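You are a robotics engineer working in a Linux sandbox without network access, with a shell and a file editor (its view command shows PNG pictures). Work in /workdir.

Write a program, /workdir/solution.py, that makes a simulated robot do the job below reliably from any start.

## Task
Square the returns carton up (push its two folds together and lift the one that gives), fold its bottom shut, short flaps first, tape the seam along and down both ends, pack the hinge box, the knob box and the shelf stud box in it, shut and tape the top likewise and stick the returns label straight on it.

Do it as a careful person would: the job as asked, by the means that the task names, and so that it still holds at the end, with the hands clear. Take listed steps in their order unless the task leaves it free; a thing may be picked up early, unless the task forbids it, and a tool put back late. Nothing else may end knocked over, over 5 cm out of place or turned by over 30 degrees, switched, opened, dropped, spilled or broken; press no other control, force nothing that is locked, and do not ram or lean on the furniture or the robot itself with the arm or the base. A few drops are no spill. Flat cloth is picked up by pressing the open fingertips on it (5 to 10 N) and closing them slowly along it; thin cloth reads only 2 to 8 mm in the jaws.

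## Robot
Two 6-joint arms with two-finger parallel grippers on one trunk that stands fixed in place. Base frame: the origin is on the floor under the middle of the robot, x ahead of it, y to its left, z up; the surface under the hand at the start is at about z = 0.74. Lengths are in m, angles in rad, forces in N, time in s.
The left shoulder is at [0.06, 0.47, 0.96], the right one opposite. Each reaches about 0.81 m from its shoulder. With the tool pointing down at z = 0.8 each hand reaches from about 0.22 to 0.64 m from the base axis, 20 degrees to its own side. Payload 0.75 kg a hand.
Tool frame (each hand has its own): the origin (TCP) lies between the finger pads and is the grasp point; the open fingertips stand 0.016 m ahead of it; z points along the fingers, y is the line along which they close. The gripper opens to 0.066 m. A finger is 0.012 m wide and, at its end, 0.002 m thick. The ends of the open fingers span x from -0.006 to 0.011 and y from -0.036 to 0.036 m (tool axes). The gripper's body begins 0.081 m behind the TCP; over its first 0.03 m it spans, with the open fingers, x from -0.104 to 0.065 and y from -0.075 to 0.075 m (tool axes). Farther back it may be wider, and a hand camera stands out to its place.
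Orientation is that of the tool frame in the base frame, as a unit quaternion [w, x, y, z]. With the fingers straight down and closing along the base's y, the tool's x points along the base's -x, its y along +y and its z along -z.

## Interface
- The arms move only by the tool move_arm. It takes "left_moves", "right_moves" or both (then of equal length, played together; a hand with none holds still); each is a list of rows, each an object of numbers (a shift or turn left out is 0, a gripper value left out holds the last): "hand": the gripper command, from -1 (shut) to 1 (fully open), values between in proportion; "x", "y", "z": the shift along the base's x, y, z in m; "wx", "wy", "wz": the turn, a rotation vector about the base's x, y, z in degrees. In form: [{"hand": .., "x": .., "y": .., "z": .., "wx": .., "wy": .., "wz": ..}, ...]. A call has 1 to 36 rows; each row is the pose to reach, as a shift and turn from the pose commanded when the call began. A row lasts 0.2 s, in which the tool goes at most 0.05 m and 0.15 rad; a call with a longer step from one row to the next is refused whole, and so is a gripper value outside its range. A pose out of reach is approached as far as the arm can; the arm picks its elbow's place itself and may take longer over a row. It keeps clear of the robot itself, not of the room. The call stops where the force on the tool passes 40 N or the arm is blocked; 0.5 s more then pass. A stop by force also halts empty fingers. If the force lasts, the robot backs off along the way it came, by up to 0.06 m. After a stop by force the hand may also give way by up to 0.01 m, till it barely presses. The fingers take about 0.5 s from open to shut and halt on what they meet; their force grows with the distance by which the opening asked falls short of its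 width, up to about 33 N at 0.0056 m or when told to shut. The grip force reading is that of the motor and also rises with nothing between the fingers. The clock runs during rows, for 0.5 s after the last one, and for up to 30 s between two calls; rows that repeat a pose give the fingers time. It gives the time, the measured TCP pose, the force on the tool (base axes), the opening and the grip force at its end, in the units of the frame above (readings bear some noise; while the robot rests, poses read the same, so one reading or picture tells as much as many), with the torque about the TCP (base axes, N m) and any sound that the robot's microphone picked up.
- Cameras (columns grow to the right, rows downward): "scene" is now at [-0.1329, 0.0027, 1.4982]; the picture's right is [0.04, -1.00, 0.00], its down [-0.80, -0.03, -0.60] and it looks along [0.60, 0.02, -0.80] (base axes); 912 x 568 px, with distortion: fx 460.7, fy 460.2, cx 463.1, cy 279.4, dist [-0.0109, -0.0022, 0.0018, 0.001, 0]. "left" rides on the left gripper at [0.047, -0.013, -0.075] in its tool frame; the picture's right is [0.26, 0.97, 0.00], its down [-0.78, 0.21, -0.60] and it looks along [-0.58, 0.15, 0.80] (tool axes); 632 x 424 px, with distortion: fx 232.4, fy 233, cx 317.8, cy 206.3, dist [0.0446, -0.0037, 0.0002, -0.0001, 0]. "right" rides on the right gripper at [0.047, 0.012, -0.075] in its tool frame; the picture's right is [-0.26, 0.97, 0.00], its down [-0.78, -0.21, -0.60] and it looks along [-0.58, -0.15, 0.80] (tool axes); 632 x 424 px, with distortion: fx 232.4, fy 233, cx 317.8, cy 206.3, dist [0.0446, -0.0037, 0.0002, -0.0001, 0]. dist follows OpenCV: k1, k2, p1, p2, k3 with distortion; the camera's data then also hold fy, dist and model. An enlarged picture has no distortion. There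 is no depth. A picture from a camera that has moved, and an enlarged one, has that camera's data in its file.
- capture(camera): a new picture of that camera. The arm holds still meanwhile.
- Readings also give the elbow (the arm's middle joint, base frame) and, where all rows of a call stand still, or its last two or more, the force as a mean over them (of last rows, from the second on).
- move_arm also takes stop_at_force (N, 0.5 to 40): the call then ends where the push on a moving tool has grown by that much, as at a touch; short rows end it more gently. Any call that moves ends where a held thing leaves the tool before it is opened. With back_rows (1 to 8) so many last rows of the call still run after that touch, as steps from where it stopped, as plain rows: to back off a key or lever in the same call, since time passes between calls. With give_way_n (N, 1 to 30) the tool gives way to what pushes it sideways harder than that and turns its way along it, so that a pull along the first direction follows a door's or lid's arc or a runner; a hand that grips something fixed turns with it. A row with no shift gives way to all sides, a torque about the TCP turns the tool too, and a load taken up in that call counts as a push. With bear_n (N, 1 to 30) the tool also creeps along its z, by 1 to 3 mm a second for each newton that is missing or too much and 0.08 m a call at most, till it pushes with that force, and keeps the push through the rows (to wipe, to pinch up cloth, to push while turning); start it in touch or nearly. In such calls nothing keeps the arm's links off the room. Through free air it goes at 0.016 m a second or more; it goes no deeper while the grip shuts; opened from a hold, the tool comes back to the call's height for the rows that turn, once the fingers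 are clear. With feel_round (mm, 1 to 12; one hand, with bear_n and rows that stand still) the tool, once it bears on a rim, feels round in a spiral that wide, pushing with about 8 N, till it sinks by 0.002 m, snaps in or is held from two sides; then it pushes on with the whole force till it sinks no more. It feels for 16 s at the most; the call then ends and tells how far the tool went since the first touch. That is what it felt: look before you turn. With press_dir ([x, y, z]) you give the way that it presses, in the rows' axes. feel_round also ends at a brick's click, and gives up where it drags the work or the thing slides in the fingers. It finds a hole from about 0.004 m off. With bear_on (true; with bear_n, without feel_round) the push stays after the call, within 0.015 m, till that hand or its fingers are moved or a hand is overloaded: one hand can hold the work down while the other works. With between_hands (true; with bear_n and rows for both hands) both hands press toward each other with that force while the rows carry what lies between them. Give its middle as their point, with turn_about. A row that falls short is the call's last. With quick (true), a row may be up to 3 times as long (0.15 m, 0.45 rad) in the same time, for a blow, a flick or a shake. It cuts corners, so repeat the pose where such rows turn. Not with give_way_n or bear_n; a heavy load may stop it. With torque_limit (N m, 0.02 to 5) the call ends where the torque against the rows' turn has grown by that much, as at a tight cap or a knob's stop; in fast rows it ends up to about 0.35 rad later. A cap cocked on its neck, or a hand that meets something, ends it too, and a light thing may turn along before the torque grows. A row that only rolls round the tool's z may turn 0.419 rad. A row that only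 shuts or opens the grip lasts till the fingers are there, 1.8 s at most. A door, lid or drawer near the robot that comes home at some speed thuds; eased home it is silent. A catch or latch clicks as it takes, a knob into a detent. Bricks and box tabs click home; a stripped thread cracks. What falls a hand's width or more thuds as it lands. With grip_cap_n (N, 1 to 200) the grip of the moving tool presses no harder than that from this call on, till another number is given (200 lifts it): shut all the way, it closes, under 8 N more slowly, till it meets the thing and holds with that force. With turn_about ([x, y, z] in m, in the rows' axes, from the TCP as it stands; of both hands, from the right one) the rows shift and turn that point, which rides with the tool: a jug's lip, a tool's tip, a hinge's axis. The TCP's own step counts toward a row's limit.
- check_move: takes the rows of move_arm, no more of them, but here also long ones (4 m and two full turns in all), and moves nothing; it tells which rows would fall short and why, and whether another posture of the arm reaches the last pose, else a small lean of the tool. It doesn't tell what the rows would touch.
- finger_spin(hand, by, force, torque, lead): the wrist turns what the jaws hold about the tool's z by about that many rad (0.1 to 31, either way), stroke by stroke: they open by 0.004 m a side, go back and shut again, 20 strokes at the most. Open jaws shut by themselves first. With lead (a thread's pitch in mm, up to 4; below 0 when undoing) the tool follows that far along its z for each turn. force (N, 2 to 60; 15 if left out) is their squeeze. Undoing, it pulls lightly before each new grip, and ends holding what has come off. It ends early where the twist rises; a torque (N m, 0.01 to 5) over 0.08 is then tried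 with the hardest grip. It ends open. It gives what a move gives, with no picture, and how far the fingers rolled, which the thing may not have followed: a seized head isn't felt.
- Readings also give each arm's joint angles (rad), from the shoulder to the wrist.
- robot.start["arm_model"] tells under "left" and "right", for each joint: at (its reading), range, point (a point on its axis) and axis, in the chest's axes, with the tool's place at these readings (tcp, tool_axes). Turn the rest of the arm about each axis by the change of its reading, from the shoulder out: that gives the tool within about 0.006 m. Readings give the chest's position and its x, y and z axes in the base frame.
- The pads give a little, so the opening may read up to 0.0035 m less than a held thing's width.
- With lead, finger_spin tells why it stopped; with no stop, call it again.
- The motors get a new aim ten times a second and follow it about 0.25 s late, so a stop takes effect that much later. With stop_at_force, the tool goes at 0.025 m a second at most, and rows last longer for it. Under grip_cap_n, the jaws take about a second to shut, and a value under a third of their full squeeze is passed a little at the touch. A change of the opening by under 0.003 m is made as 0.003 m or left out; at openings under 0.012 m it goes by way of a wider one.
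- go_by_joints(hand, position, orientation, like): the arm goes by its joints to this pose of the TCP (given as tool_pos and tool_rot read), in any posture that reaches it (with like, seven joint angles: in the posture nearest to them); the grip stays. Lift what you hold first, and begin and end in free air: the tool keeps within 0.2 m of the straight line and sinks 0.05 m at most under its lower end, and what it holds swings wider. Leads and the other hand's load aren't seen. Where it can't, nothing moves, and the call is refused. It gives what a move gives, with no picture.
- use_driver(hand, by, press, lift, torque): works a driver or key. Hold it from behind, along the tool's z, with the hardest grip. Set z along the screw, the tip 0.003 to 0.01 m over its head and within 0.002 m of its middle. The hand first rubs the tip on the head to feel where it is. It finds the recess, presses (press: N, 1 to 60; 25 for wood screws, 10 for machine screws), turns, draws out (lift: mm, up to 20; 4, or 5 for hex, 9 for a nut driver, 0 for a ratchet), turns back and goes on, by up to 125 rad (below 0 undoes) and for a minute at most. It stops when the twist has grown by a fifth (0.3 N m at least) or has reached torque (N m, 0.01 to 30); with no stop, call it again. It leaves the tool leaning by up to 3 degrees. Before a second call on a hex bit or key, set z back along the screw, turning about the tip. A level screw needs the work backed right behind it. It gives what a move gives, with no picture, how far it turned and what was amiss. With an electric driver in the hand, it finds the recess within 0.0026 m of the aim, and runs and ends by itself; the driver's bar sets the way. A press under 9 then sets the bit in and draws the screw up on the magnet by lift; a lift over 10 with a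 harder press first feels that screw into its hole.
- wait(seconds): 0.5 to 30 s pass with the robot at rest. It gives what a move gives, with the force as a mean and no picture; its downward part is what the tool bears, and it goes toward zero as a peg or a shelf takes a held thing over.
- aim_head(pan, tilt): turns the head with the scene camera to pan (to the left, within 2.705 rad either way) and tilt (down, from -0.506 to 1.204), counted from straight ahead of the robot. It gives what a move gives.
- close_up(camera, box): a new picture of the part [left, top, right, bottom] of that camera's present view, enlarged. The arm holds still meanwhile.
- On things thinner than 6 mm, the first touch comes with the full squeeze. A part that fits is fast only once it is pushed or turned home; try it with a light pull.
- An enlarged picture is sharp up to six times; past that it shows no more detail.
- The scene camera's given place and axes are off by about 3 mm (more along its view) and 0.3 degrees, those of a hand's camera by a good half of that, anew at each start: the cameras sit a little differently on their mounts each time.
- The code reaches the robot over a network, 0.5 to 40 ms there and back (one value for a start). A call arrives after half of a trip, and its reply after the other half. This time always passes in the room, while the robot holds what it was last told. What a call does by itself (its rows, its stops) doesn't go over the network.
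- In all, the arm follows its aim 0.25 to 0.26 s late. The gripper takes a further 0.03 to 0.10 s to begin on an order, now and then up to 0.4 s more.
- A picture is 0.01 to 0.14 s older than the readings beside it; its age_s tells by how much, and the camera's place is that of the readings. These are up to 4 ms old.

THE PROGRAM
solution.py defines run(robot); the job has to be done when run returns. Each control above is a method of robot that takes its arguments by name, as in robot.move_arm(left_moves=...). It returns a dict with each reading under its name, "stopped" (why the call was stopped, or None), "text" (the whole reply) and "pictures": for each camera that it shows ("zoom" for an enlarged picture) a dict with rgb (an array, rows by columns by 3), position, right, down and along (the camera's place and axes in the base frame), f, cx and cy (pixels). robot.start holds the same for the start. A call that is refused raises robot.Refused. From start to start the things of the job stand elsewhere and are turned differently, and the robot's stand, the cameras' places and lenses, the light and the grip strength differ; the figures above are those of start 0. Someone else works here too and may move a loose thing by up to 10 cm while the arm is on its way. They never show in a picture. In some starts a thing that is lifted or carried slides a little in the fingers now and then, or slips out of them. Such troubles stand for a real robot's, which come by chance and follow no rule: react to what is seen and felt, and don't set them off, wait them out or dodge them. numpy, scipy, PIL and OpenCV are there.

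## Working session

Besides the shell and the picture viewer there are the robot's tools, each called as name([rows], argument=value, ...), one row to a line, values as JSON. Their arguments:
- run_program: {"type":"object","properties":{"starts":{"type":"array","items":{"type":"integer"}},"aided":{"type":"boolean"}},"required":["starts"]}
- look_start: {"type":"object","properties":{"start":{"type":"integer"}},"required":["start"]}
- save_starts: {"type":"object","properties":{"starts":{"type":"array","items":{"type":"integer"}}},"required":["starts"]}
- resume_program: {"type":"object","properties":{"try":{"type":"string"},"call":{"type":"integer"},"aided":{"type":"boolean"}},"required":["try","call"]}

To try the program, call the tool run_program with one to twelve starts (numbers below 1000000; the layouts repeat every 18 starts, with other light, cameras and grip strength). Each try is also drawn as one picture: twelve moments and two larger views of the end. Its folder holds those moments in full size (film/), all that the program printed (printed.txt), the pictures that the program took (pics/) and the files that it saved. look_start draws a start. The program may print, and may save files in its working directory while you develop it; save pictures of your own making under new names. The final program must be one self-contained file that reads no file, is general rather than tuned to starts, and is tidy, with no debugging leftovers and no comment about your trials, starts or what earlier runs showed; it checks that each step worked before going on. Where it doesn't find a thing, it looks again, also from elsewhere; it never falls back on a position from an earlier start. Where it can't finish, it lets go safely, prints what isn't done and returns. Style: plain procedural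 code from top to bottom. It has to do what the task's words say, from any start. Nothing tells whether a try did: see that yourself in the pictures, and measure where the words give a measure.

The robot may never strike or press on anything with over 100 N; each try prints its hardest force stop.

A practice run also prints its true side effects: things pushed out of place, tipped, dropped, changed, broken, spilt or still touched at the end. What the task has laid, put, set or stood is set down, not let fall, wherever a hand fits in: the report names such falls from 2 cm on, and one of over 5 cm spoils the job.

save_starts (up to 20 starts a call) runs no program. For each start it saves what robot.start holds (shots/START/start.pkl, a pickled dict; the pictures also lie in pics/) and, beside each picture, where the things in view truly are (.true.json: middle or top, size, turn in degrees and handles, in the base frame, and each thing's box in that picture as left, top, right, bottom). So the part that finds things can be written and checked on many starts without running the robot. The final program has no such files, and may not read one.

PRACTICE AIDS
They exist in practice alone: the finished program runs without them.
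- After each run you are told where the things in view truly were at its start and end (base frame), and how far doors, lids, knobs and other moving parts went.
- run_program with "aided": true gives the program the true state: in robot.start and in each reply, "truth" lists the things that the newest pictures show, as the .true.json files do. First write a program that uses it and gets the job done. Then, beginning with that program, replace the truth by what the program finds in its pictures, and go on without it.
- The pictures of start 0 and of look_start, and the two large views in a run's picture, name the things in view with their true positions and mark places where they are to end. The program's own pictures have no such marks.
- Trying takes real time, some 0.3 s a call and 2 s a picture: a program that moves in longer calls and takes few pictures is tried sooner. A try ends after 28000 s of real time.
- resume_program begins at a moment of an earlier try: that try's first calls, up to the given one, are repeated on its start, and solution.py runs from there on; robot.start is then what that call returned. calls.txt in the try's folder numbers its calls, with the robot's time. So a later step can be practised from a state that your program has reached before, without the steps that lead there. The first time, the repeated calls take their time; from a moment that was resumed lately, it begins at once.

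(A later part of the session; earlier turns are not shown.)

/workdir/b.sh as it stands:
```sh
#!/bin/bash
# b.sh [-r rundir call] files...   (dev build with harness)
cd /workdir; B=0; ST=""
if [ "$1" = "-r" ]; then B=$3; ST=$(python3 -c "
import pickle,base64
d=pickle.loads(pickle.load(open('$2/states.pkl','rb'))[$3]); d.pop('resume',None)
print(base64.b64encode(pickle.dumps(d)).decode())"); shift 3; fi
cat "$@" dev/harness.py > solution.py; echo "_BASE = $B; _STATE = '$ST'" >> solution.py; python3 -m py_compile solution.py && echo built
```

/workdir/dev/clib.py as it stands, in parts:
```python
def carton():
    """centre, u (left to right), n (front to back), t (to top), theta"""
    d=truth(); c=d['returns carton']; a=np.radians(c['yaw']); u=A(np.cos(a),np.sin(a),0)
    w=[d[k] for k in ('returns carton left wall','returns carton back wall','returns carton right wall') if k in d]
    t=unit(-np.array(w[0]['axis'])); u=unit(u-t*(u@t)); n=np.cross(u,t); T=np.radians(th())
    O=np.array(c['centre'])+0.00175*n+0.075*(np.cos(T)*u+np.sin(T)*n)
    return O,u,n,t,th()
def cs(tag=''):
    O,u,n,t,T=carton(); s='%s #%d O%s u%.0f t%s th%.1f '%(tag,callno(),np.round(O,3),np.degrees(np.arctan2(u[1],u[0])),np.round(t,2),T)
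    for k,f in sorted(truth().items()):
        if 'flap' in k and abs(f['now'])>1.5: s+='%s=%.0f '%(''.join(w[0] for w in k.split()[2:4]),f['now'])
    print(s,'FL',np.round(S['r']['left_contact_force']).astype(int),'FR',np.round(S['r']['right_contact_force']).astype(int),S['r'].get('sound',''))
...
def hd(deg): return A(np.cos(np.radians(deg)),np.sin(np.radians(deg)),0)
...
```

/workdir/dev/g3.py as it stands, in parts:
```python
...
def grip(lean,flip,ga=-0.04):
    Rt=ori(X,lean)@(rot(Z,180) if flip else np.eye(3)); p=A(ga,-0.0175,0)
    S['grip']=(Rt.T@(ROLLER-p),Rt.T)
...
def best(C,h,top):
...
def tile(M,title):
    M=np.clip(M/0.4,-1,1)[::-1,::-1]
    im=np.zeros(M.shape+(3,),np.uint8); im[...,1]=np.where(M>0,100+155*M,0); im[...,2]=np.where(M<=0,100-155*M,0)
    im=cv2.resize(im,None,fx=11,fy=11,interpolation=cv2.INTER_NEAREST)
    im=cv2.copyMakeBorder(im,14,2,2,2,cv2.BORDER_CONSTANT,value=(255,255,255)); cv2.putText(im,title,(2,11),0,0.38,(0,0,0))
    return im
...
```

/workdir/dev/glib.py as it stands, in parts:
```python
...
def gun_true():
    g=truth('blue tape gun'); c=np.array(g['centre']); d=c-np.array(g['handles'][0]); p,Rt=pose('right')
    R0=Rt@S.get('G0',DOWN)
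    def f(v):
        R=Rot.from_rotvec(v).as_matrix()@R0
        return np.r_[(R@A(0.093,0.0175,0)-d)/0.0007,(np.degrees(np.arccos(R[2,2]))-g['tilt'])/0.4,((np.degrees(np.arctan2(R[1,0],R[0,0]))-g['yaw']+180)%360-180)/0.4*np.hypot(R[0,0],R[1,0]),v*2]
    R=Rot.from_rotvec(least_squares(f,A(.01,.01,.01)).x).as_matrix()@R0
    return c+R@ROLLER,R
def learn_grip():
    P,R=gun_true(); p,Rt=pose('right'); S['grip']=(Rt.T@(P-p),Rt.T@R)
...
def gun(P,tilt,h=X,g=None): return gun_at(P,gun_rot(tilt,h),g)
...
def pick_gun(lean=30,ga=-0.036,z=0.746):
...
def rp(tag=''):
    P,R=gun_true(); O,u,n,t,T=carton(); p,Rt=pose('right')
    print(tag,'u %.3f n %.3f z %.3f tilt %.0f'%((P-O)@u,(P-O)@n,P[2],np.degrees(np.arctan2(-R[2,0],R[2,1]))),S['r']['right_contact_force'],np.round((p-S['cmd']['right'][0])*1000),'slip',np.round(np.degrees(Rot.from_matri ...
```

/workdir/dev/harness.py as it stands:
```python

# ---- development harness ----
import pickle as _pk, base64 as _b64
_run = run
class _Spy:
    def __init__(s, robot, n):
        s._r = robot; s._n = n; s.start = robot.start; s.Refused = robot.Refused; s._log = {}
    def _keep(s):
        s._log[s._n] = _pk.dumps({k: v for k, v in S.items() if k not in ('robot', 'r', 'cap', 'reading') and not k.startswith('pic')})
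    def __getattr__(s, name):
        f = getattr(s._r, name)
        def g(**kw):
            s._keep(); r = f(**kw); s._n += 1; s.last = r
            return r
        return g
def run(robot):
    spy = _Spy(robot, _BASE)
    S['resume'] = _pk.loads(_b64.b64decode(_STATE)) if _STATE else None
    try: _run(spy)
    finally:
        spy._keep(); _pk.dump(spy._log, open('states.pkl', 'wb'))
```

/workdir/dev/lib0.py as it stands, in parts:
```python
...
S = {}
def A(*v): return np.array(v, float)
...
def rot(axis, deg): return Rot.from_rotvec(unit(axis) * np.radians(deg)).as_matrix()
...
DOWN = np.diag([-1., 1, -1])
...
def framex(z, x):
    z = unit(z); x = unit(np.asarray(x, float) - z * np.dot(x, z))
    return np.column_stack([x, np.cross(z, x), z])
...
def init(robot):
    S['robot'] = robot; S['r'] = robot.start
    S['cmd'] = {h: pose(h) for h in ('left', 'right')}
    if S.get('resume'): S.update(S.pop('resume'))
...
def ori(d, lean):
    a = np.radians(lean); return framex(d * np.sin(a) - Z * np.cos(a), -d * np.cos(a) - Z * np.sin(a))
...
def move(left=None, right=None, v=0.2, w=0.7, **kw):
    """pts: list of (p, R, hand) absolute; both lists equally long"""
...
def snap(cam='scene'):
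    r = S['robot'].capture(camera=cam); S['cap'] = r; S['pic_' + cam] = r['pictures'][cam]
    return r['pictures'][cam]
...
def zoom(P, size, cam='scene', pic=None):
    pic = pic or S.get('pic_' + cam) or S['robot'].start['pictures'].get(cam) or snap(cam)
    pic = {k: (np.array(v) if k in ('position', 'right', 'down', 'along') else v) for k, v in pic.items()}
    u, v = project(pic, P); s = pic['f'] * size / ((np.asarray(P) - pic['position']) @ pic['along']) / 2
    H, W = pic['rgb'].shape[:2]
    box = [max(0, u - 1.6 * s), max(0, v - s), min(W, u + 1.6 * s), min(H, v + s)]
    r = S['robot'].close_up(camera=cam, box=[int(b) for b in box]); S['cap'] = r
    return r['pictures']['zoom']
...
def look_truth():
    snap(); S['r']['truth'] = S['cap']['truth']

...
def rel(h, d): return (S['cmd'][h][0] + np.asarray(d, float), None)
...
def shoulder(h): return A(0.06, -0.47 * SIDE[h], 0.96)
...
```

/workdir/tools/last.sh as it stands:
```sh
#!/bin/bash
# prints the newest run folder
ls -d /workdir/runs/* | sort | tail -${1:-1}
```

View /workdir/m.png

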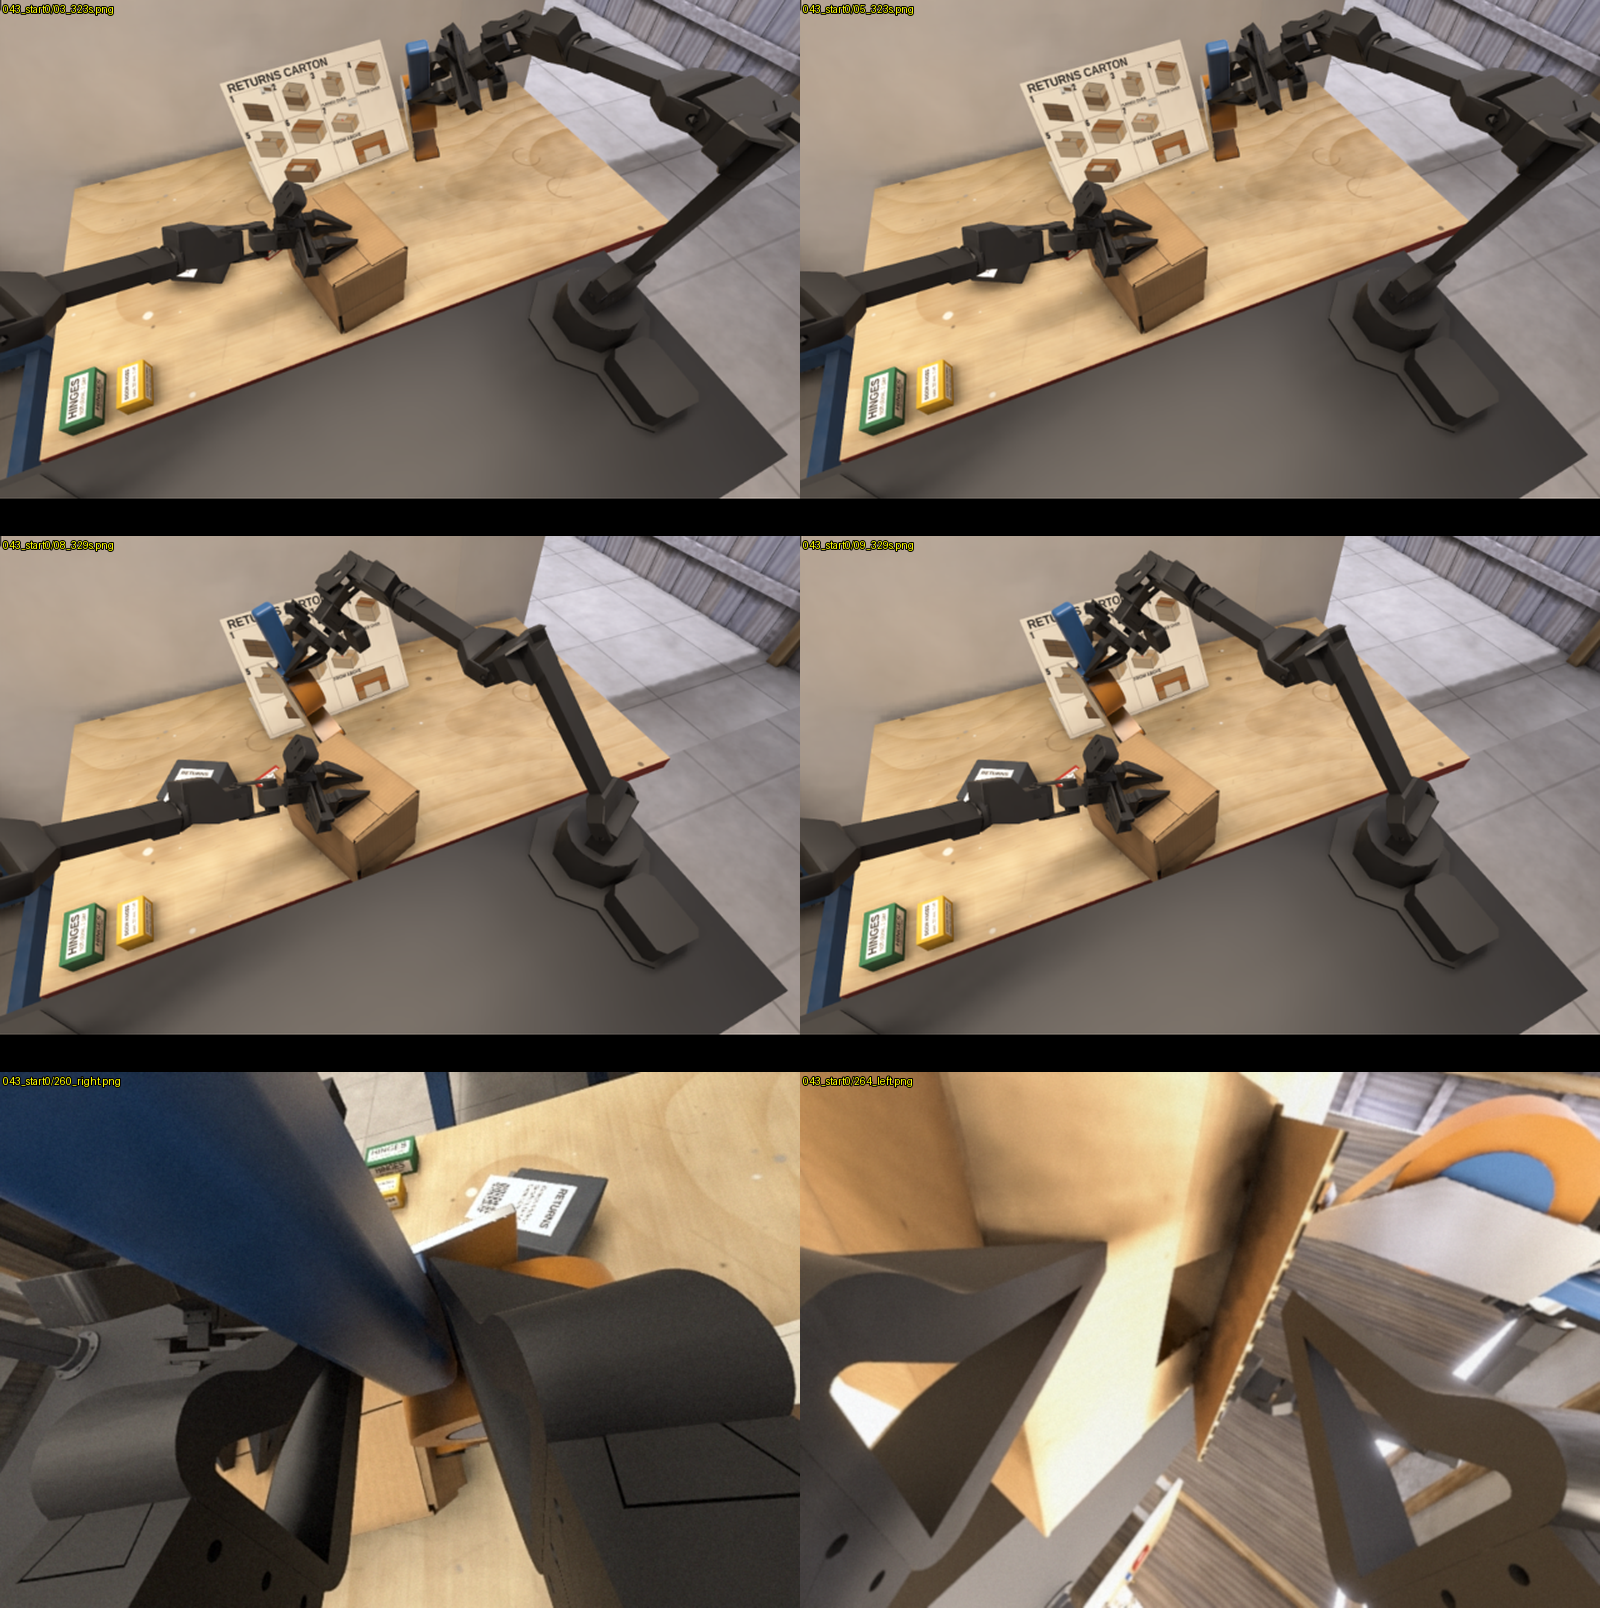

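```bash
cd /workdir && tail -8 runs/043_start0/calls.txt; cat > dev/e28.py <<'EOF'
def run(robot):
    init(robot)
    move(left=rel('left',Z*0.09+Y*0.08))
    R=framex(A(0,-0.85,-0.5),X)
    move(left=[(A(0.42,0.12,1.02),R),(A(0.53,0.06,0.90),R,1)]); snap('left')
EOF
./b.sh -r runs/043_start0 214 dev/lib0.py dev/clib.py dev/glib.py dev/e28.py
```

```text
210 332.6 s move_arm
211 333.4 s move_arm
212 334.9 s move_arm
213 334.9 s capture
214 337.1 s move_arm
215 338.2 s move_arm
216 342.0 s move_arm
217 342.0 s capture
built
```

resume_program(try="runs/043_start0", call=214, aided=true)

```text
start 0: the program crashed; ended at 338 s after 1 calls; force stops 0; side effects: rt carton back bottom is still touched; rt gun is still touched; picture: runs/044_start0/film.png
truly, at the start (base frame, m): returns carton middle [0.375, -0.132, 0.742], turned -90.0 degrees; hinge box middle [0.338, 0.208, 0.759], turned -56.0 degrees; returns carton inside top [0.331, -0.133, 0.818], turned -90.0 degrees; knob box middle [0.325, 0.058, 0.759], turned 24.0 degrees; shelf stud box middle [0.531, 0.038, 0.754], turned 117.0 degrees; returns label middle [0.523, 0.204, 0.815], turned -117.0 degrees; returns carton left wall middle [0.375, -0.097, 0.748], turned to 2.0 degrees (shut 90.0, open 0.0); returns carton left bottom flap middle [0.29, -0.098, 0.748], turned to 0.0 degrees (shut 90.0, open 0.0); returns carton front bottom flap middle [0.287, -0.133, 0.742], turned to 0.0 degrees (shut 90.0, open 0.0); label feeder middle [0.546, 0.193, 0.777], turned -117.0 degrees; returns carton left top flap middle [0.46, -0.097, 0.748], turned to 0.0 degrees (shut 90.0, open 0.0); returns carton front top flap middle [0.464, -0.132, 0.742], turned to 0.0 degrees (shut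 90.0, open 0.0); returns carton back wall middle [0.376, -0.282, 0.751], turned to 178.0 degrees (shut 90.0, open 0.0); returns carton back bottom flap middle [0.288, -0.283, 0.751], turned to 0.0 degrees (shut 90.0, open 0.0); returns carton back top flap middle [0.465, -0.282, 0.751], turned to 0.0 degrees (shut 90.0, open 0.0)
truly, at the end (base frame, m): returns carton middle [0.33, -0.132, 0.866], turned 10.0 degrees; hinge box middle [0.301, 0.423, 0.759], turned 0.0 degrees; knob box middle [0.292, 0.335, 0.759], turned 0.0 degrees; shelf stud box middle [0.531, 0.038, 0.754], turned 117.0 degrees; returns label middle [0.523, 0.204, 0.815], turned -117.0 degrees; returns carton back bottom flap middle [0.316, -0.01, 0.94], turned to 52.3 degrees (shut 90.0, open 0.0); blue tape gun middle [0.508, -0.291, 1.056], turned 61.0 degrees; returns carton left bottom flap middle [0.248, -0.07, 0.913], turned to 89.9 degrees (shut 90.0, open 0.0); returns carton front bottom flap middle [0.325, -0.102, 0.94], turned to 53.3 degrees (shut 90.0, open 0.0); returns carton right bottom flap middle [0.393, -0.042, 0.914], turned to 89.2 degrees (shut 90.0, open 0.0); returns carton back wall middle [0.311, 0.02, 0.866], turned to 92.6 degrees (shut 90.0, open 0.0); returns carton left wall middle [0.21, -0.075, 0.866], turned to 87.4 degrees (shut 90.0, open 0.0); returns carton back top flap middle [0.311, 0.019, 0.778], turned to 1.7 degrees (shut 90.0, open 0.0); returns carton left top flap middle [0.21, -0.075, 0.781], turned to 0.4 degrees (shut 90.0, open 0.0); returns carton right top flap middle [0.431, -0.037, 0.781], turned to -0.0 degrees (shut 90.0, open 0.0); label feeder middle [0.546, 0.193, 0.777], turned -117.0 degrees
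truly, parts that move: returns carton left wall turns from 90 (shut) to 0 (open) degrees: 2 at the start, 2 to 87.6 on the way, 87.4 at the end; returns carton left bottom flap turns from 90 (shut) to 0 (open) degrees: 0 at the start, 0 to 90.6 on the way, 89.9 at the end; returns carton front bottom flap turns from 90 (shut) to 0 (open) degrees: 0 at the start, 0 to 90.3 on the way, 53.3 at the end; returns carton left top flap turns from 90 (shut) to 0 (open) degrees: 0 at the start, 0 to 0.5 on the way, 0.4 at the end; returns carton front top flap turns from 90 (shut) to 0 (open) degrees: 0 at the start, 0 to 18.5 on the way, 6.1 at the end; returns carton back wall turns from 90 (shut) to 0 (open) degrees: 178 at the start, 92.4 to 178 on the way, 92.6 at the end; returns carton back bottom flap turns from 90 (shut) to 0 (open) degrees: 0 at the start, 0 to 89.5 on the way, 52.3 at the end; returns carton back top flap turns from 90 (shut) to 0 (open) degrees: 0 at the start, -2.4 to 1.7 on the way, 1.7 at the end
Traceback (most recent call last):
  File "solution.py", line 284, in run
    try: _run(spy)
         ~~~~^^^^^
  File "solution.py", line 265, in run
    move(left=[(A(0.42,0.12,1.02),R),(A(0.53,0.06,0.90),R,1)]); snap('left')
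    ~~~~^^^^^^^^^^^^^^^^^^^^^^^^^^^^^^^^^^^^^^^^^^^^^^^^^^^^^^
  File "solution.py", line 51, in move
    if m < 0: raise RuntimeError('LIMIT %s row %d/%d p %s q %s m %.3f' % (h, i, N, np.round(rows[h][i][0], 3), np.round(q, 2), m))
              ^^^^^^^^^^^^^^^^^^^^^^^^^^^^^^^^^^^^^^^^^^^^^^^^^^^^^^^^^^^^^^^^^^^^^^^^^^^^^^^^^^^^^^^^^^^^^^^^^^^^^^^^^^^^^^^^^^^^
RuntimeError: LIMIT left row 14/17 p [0.486 0.084 0.948] q [ 0.46  0.55  0.    1.48  1.22  0.96 -3.37] m -0.313
```

```bash
cd /workdir && cp $(ls $(tools/last.sh)/pics/*left.png | tail -1) m.png
```

```text
ls: cannot access '/workdir/runs/044_start0/pics/*left.png': No such file or directory
cp: missing destination file operand after 'm.png'
Try 'cp --help' for more information.
```

View /workdir/m.png

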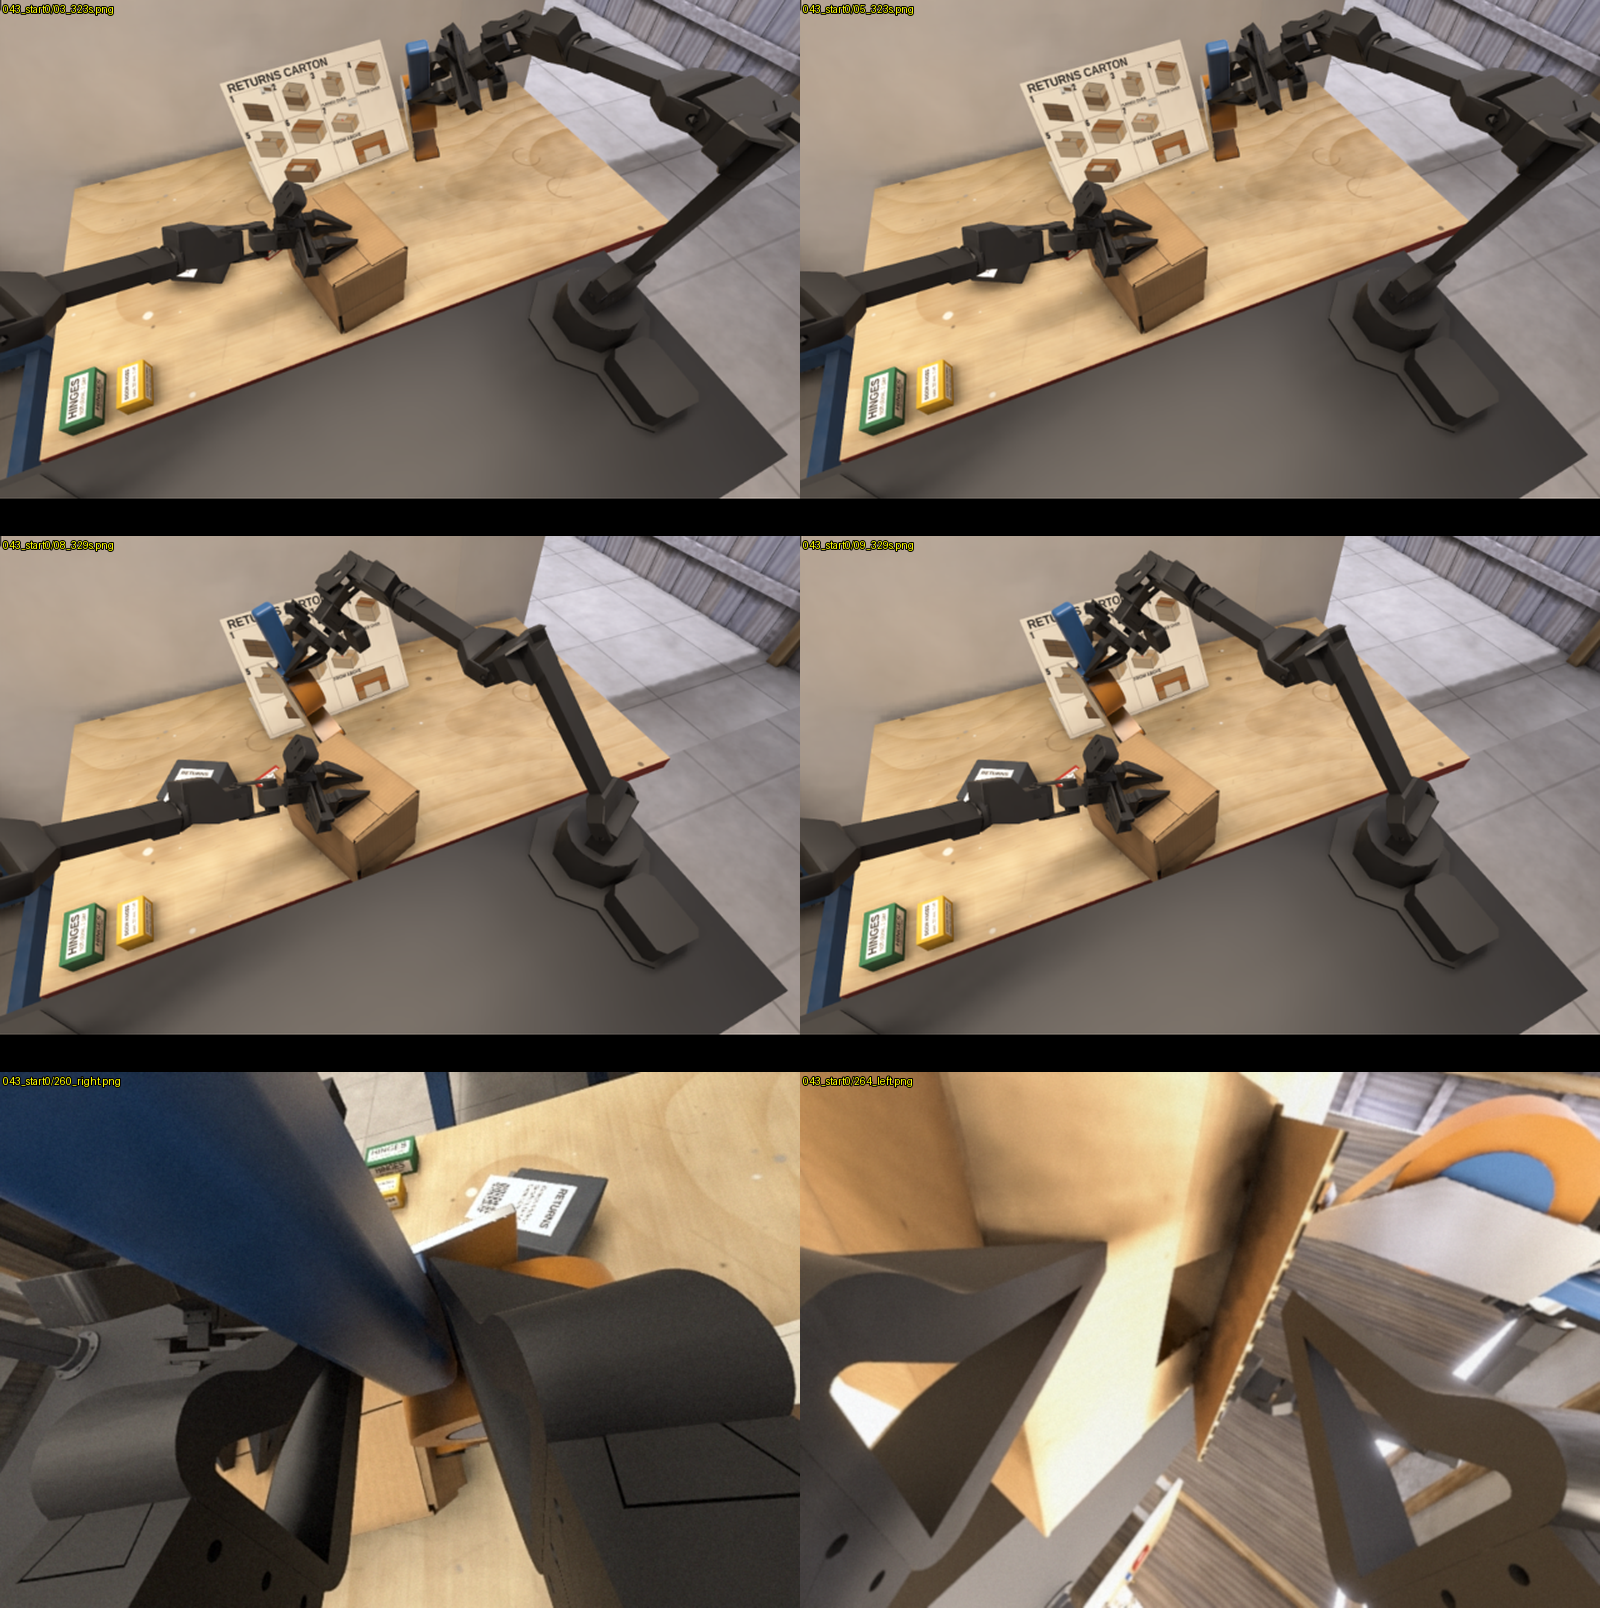

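```bash
cd /workdir && cat > dev/e28.py <<'EOF'
def run(robot):
    init(robot)
    R=ori(hd(-105),25)
    move(left=[(A(0.42,0.12,1.0),R),(A(0.5,0.09,0.98),R),(A(0.5,0.06,0.85),R,1)]); snap('left')
EOF
./b.sh -r runs/044_start0 215 dev/lib0.py dev/clib.py dev/glib.py dev/e28.py
```

```text
built
```

resume_program(try="runs/044_start0", call=215, aided=true)

```text
start 0: the program ran to its end; ended at 342 s after 2 calls; force stops 0; side effects: rt carton back is still touched; rt gun is still touched; picture: runs/045_start0/film.png
truly, at the start (base frame, m): returns carton middle [0.375, -0.132, 0.742], turned -90.0 degrees; hinge box middle [0.338, 0.208, 0.759], turned -56.0 degrees; returns carton inside top [0.331, -0.133, 0.818], turned -90.0 degrees; knob box middle [0.325, 0.058, 0.759], turned 24.0 degrees; shelf stud box middle [0.531, 0.038, 0.754], turned 117.0 degrees; returns label middle [0.523, 0.204, 0.815], turned -117.0 degrees; returns carton left wall middle [0.375, -0.097, 0.748], turned to 2.0 degrees (shut 90.0, open 0.0); returns carton left bottom flap middle [0.29, -0.098, 0.748], turned to 0.0 degrees (shut 90.0, open 0.0); returns carton front bottom flap middle [0.287, -0.133, 0.742], turned to 0.0 degrees (shut 90.0, open 0.0); label feeder middle [0.546, 0.193, 0.777], turned -117.0 degrees; returns carton left top flap middle [0.46, -0.097, 0.748], turned to 0.0 degrees (shut 90.0, open 0.0); returns carton front top flap middle [0.464, -0.132, 0.742], turned to 0.0 degrees (shut 90.0, open 0.0); returns carton back wall middle [0.376, -0.282, 0.751], turned to 178.0 degrees (shut 90.0, open 0.0); returns carton back bottom flap middle [0.288, -0.283, 0.751], turned to 0.0 degrees (shut 90.0, open 0.0); returns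 carton back top flap middle [0.465, -0.282, 0.751], turned to 0.0 degrees (shut 90.0, open 0.0)
truly, at the end (base frame, m): returns carton middle [0.345, -0.069, 0.866], turned -8.0 degrees; hinge box middle [0.301, 0.423, 0.759], turned 0.0 degrees; returns carton inside top [0.356, 0.007, 0.911], turned -8.0 degrees; knob box middle [0.292, 0.335, 0.759], turned 0.0 degrees; shelf stud box middle [0.531, 0.038, 0.754], turned 117.0 degrees; returns label middle [0.523, 0.204, 0.815], turned -117.0 degrees; blue tape gun middle [0.508, -0.291, 1.061], turned 57.0 degrees; returns carton right wall middle [0.47, -0.009, 0.866], turned to 87.4 degrees (shut 90.0, open 0.0); returns carton right top flap middle [0.47, -0.009, 0.781], turned to -0.0 degrees (shut 90.0, open 0.0); returns carton right bottom flap middle [0.432, -0.003, 0.914], turned to 88.7 degrees (shut 90.0, open 0.0); returns carton back wall middle [0.373, 0.082, 0.866], turned to 92.6 degrees (shut 90.0, open 0.0); label feeder middle [0.546, 0.193, 0.777], turned -117.0 degrees; returns carton back top flap middle [0.373, 0.082, 0.778], turned to 0.8 degrees (shut 90.0, open 0.0); returns carton back bottom flap middle [0.369, 0.052, 0.941], turned to 51.2 degrees (shut 90.0, open 0.0); returns carton front bottom flap middle [0.349, -0.039, 0.94], turned to 53.2 degrees (shut 90.0, open 0.0); returns carton front top flap middle [0.345, -0.065, 0.778], turned to 6.2 degrees (shut 90.0, open 0.0)
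truly, parts that move: returns carton left wall turns from 90 (shut) to 0 (open) degrees: 2 at the start, 2 to 87.5 on the way, 87.4 at the end; returns carton left bottom flap turns from 90 (shut) to 0 (open) degrees: 0 at the start, 0 to 90.6 on the way, 89.8 at the end; returns carton front bottom flap turns from 90 (shut) to 0 (open) degrees: 0 at the start, 0 to 90.3 on the way, 53.2 at the end; returns carton left top flap turns from 90 (shut) to 0 (open) degrees: 0 at the start, 0 to 0.4 on the way, 0.4 at the end; returns carton front top flap turns from 90 (shut) to 0 (open) degrees: 0 at the start, 0 to 6.2 on the way, 6.2 at the end; returns carton back wall turns from 90 (shut) to 0 (open) degrees: 178 at the start, 92.5 to 178 on the way, 92.6 at the end; returns carton back bottom flap turns from 90 (shut) to 0 (open) degrees: 0 at the start, 0 to 89.4 on the way, 51.2 at the end; returns carton back top flap turns from 90 (shut) to 0 (open) degrees: 0 at the start, 0 to 1.7 on the way, 0.8 at the end
```

```bash
cd /workdir && rm m.png; cp $(ls $(tools/last.sh)/pics/*left.png | tail -1) m.png
```

```text
(no output)
```

View /workdir/m.png

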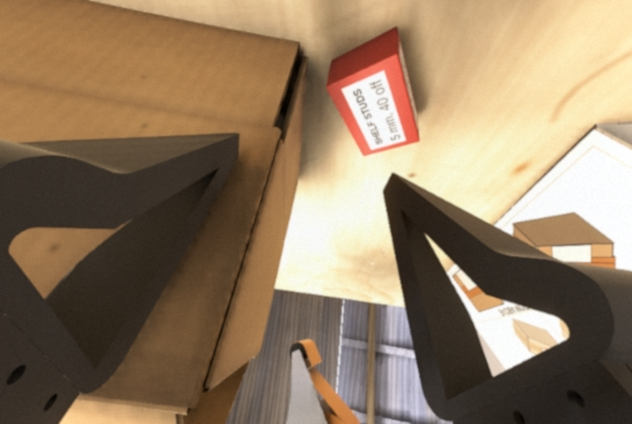

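```bash
cd /workdir
cat > dev/g5.py <<'EOF'
exec(open('dev/g3.py').read().split("if __name__")[0])
_g=gpath
def gpath(C,h,top): return _g(C,h,top,tn=38,tf=84)
xs=np.arange(0.30,0.52,0.03); ys=np.arange(-0.33,0.13,0.04)
cfg=[(0,0),(-15,0),(-30,0),(35,1),(45,1)]; hs=(10,0,-10,-20,-35); rows=[]
for lean,flip in cfg:
    grip(lean,flip,-0.04 if lean>=0 else -0.055)
    rows.append(np.hstack([tile(np.array([[best((x,y),h,top) for y in ys] for x in xs]),'L%d f%d z%.2f h%d'%(lean,flip,top,h)) for top in (0.92,0.847) for h in hs]))
cv2.imwrite('m.png',np.vstack(rows))
for k in range(18):
    T={t['name']:t for t in (lambda j:j if isinstance(j,list) else j['things'])(json.load(open('shots/%d/pics/000_scene.true.json'%k)))}
    g=T.get('blue tape gun')
    if g:
        c=A(*g['centre']); P=c+rot(Z,g['yaw'])@A(-0.04,-0.0175,0); d=P-shoulder('right')
        print(k,c[:2],g['yaw'],'dist %.2f rel %.0f'%(np.hypot(d[0],d[1]),g['yaw']-np.degrees(np.arctan2(d[1],d[0]))),end=' | ')
EOF
python3 dev/g5.py
```

```text
6 [ 0.436 -0.401] 14.0 dist 0.34 rel 7 | 12 [ 0.494 -0.665] 3.0 dist 0.45 rel 32 | 17 [ 0.525 -0.52 ] 22.0 dist 0.44 rel 33 | 
```

View /workdir/m.png

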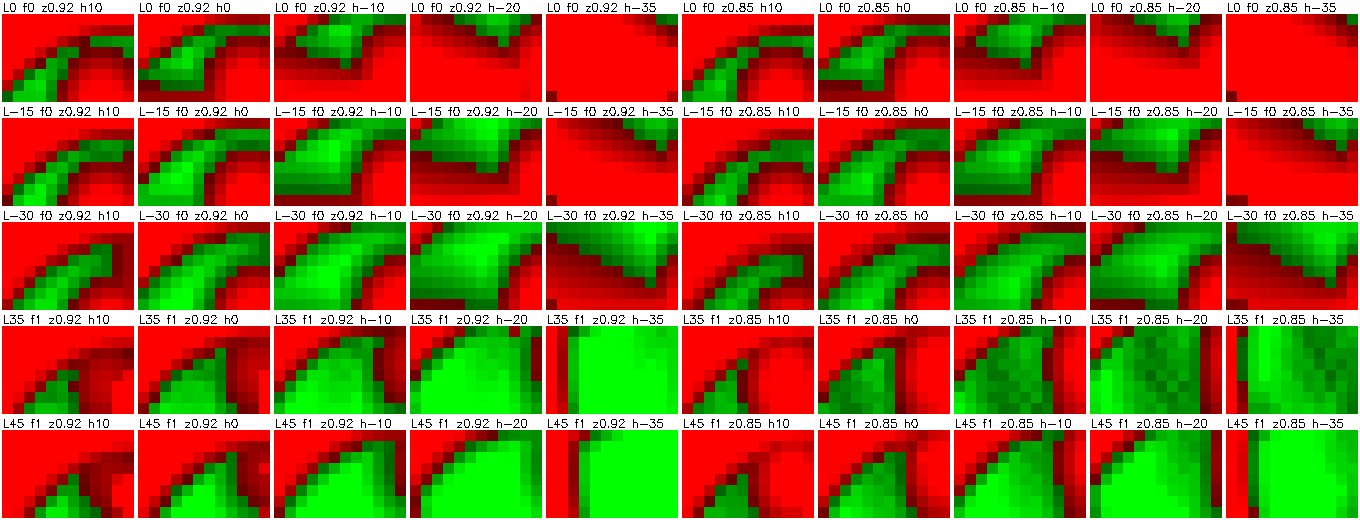

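```bash
cd /workdir && cat dev/e23.py; cat > dev/e29.py <<'EOF'
def centre(P,tilt,u,n=2):
    for i in range(n):
        look_truth(); learn_grip(); move(right=gun(P,tilt,u)); Q,R=gun_true()
        if np.linalg.norm(Q-P)<0.003: break
        c,Rc=S['cmd']['right']; move(right=(c+P-Q,None))
def run(robot):
    init(robot); S['r']=robot.aim_head(pan=-0.4,tilt=0.9)
    move(right=(A(0.33,-0.3,1.0),DOWN)); look_truth()
    pick_gun(0,-0.046)
    S['r']=robot.aim_head(pan=-0.1,tilt=0.9); look_truth()
    O,u,n,t,T=carton(); top=O[2]+0.054; C=A(O[0],O[1],top)
    move(right=[gun(A(0.5,-0.25,1.0),55,hd(-15)),gun(C+u*0.09+Z*0.05,58,u)]); centre(C+u*0.09+Z*0.03,58,u); rp('pre')
    move(right=rel('right',-Z*0.04),v=0.04); rp('press')
    move(right=rel('right',-u*0.06),v=0.04); rp('pull')
    move(left=rel('left',Z*0.025)); move(left=rel('left',n*0.062)); move(left=rel('left',-Z*0.04),v=0.05); cs()
    zoom(C,0.3,pic=snap())
EOF
./b.sh -r runs/029_start0 175 dev/lib0.py dev/clib.py dev/glib.py dev/e29.py
```

```text
def rp(tag=''):
    P,R=gun_true(); O,u,n,t,T=carton(); p=pose('right')[0]
    print(tag,'#%d u %.3f n %.3f z %.3f tilt %.0f'%(callno(),(P-O)@u,(P-O)@n,P[2],np.degrees(np.arctan2(-R[2,0],R[2,1]))),S['r']['right_contact_force'],np.round((p-S['cmd']['right'][0])*1000),np.round(O,3),S['r'].get('sound',''))
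def run(robot):
    init(robot); look_truth()
    move(left=rel('left',Z*0.03)); O,u,n,t,T=carton(); move(left=rel('left',n*0.062+u*0.05)); move(left=rel('left',-Z*0.036),v=0.05); cs('left')
    O,u,n,t,T=carton(); top=O[2]+0.054; C=A(O[0],O[1],top); near=C-u*0.1145; off=-n*0.008
    for s in (0.04,0.0,-0.05,-0.10,-0.118):
        move(right=gun(C+u*s+Z*0.003+off,40,u),v=0.05); rp('top')
    for a,b in ((0.012,0.0),(0.012,0.008),(0.0,0.014),(-0.006,0.03),(-0.006,0.055)):
        move(right=gun(near-u*a-Z*b+off,36,u),v=0.04); rp('down')
    move(right=[rel('right',-u*0.035),rel('right',-u*0.035-Y*0.2+Z*0.08)])
    zoom(C-Z*0.03,0.22)
built
```

resume_program(try="runs/029_start0", call=175, aided=true)

```text
start 0: the program ran to its end; ended at 324 s after 27 calls; force stops 0; side effects: rt carton back bottom is still touched; rt gun is still touched; picture: runs/046_start0/film.png
truly, at the start (base frame, m): returns carton middle [0.375, -0.132, 0.742], turned -90.0 degrees; hinge box middle [0.338, 0.208, 0.759], turned -56.0 degrees; returns carton inside top [0.331, -0.133, 0.818], turned -90.0 degrees; knob box middle [0.325, 0.058, 0.759], turned 24.0 degrees; shelf stud box middle [0.531, 0.038, 0.754], turned 117.0 degrees; returns label middle [0.523, 0.204, 0.815], turned -117.0 degrees; returns carton left wall middle [0.375, -0.097, 0.748], turned to 2.0 degrees (shut 90.0, open 0.0); returns carton left bottom flap middle [0.29, -0.098, 0.748], turned to 0.0 degrees (shut 90.0, open 0.0); returns carton front bottom flap middle [0.287, -0.133, 0.742], turned to 0.0 degrees (shut 90.0, open 0.0); label feeder middle [0.546, 0.193, 0.777], turned -117.0 degrees; returns carton left top flap middle [0.46, -0.097, 0.748], turned to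 0.0 degrees (shut 90.0, open 0.0); returns carton front top flap middle [0.464, -0.132, 0.742], turned to 0.0 degrees (shut 90.0, open 0.0); returns carton back wall middle [0.376, -0.282, 0.751], turned to 178.0 degrees (shut 90.0, open 0.0); returns carton back bottom flap middle [0.288, -0.283, 0.751], turned to 0.0 degrees (shut 90.0, open 0.0); returns carton back top flap middle [0.465, -0.282, 0.751], turned to 0.0 degrees (shut 90.0, open 0.0)
truly, at the end (base frame, m): returns carton middle [0.377, -0.102, 0.866], turned 2.0 degrees; hinge box middle [0.301, 0.423, 0.759], turned 0.0 degrees; returns carton inside top [0.375, -0.025, 0.911], turned 2.0 degrees; knob box middle [0.292, 0.335, 0.759], turned 0.0 degrees; returns label middle [0.523, 0.204, 0.815], turned -117.0 degrees; returns carton back bottom flap middle [0.38, 0.013, 0.917], turned to 90.3 degrees (shut 90.0, open 0.0); blue tape gun middle [0.384, -0.024, 1.076], turned 1.0 degrees; returns carton left bottom flap middle [0.304, -0.029, 0.913], turned to 90.0 degrees (shut 90.0, open 0.0); returns carton back wall middle [0.379, 0.051, 0.866], turned to 92.4 degrees (shut 90.0, open 0.0); returns carton front bottom flap middle [0.376, -0.064, 0.917], turned to 90.3 degrees (shut 90.0, open 0.0); returns carton left wall middle [0.266, -0.028, 0.866], turned to 87.6 degrees (shut 90.0, open 0.0); returns carton right bottom flap middle [0.452, -0.022, 0.913], turned to 90.0 degrees (shut 90.0, open 0.0); returns carton back top flap middle [0.379, 0.051, 0.778], turned to 1.2 degrees (shut 90.0, open 0.0); returns carton right wall middle [0.49, -0.022, 0.866], turned to 87.6 degrees (shut 90.0, open 0.0); returns carton left top flap middle [0.266, -0.028, 0.781], turned to 0.4 degrees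 (shut 90.0, open 0.0); returns carton front top flap middle [0.377, -0.1, 0.778], turned to 2.8 degrees (shut 90.0, open 0.0)
truly, parts that move: returns carton left wall turns from 90 (shut) to 0 (open) degrees: 2 at the start, 2 to 87.6 on the way, 87.6 at the end; returns carton left bottom flap turns from 90 (shut) to 0 (open) degrees: 0 at the start, 0 to 90 on the way, 90 at the end; returns carton front bottom flap turns from 90 (shut) to 0 (open) degrees: 0 at the start, 0 to 90.3 on the way, 90.3 at the end; returns carton left top flap turns from 90 (shut) to 0 (open) degrees: 0 at the start, 0 to 0.4 on the way, 0.4 at the end; returns carton front top flap turns from 90 (shut) to 0 (open) degrees: 0 at the start, 0 to 3.8 on the way, 2.8 at the end; returns carton back wall turns from 90 (shut) to 0 (open) degrees: 178 at the start, 92.4 to 178 on the way, 92.4 at the end; returns carton back bottom flap turns from 90 (shut) to 0 (open) degrees: 0 at the start, 0 to 90.3 on the way, 90.3 at the end; returns carton back top flap turns from 90 (shut) to 0 (open) degrees: 0 at the start, 0 to 1.2 on the way, 1.2 at the end
at l [ 0.339 -0.022  0.931] e[ 7  1 10] F[0.0, 0.5, 5.4] o0.0330 r [ 0.46  -0.568  0.765] e[0 4 7] F[0.4, 0.0, 1.1] o0.0478 
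grip #184 roller [ 0.648 -0.568  0.769] tilt 176 side 90 head -175 slip [-0. -0.  0.] F [1.0, 0.3, 3.7] 0.0216 
33.2
rolled #185 roller [ 0.638 -0.588  0.757] tilt 28 side 27 head -10 slip [2. 1. 1.] F [-2.9, 1.9, -3.0] 0.0216 
up #186 roller [ 0.59  -0.537  0.823] tilt 43 side 3 head -27 slip [3. 1. 1.] F [3.7, -2.3, -6.8] 0.0216 
pre u 0.085 n -0.003 z 0.941 tilt 61 [-2.9, -3.1, -5.8] [  2.   0. -14.] slip [3. 1. 1.] 0.0216 [ 0.377 -0.026] 
press u 0.093 n 0.002 z 0.930 tilt 58 [0.7, 0.1, 4.6] [ 2.  1. 12.] slip [3. 1. 0.] 0.0216 [ 0.377 -0.025] 
pull u 0.045 n 0.001 z 0.931 tilt 56 [3.6, 2.2, 4.9] [ 7. -0.  8.] slip [ 3.  0. -1.] 0.0216 [ 0.377 -0.025] 
 #200 O[ 0.377 -0.025  0.866] u2 t[-0. -0. -1.] th87.6 bb=90 fb=90 ft=3 lb=90 rb=90  FL [-1  0 14] FR [3 2 6]
```

```bash
cd /workdir && cat > dev/e30.py <<'EOF'
def run(robot):
    init(robot); look_truth()
    move(left=rel('left',-Z*0.008+X*0.003),v=0.05); cs()
    O,u,n,t,T=carton(); top=O[2]+0.054; C=A(O[0],O[1],top); near=C-u*0.1135; h=rot(Z,4)@u
    P,R=gun_true(); off=-n*0.003
    for s,tl in ((0.0,50),(-0.06,45),(-0.11,42),(-0.122,42)):
        move(right=gun(C+u*s+Z*0.003+off,tl,h),v=0.05); rp('top')
    for a,b,tl in ((0.016,0.0,40),(0.016,0.008,38),(0.004,0.012,36),(-0.008,0.016,34),(-0.014,0.03,33),(-0.014,0.045,33),(-0.014,0.06,33)):
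        move(right=gun(near-u*a-Z*b+off,tl,h),v=0.04); rp('down')
    move(right=[rel('right',-u*0.04),rel('right',-u*0.04+Z*0.1),gun(A(0.45,-0.3,0.95),50,u)])
    zoom(near-Z*0.02,0.16,pic=snap())
EOF
./b.sh -r runs/046_start0 202 dev/lib0.py dev/clib.py dev/glib.py dev/e30.py; rm -f m.png
```

```text
built
```

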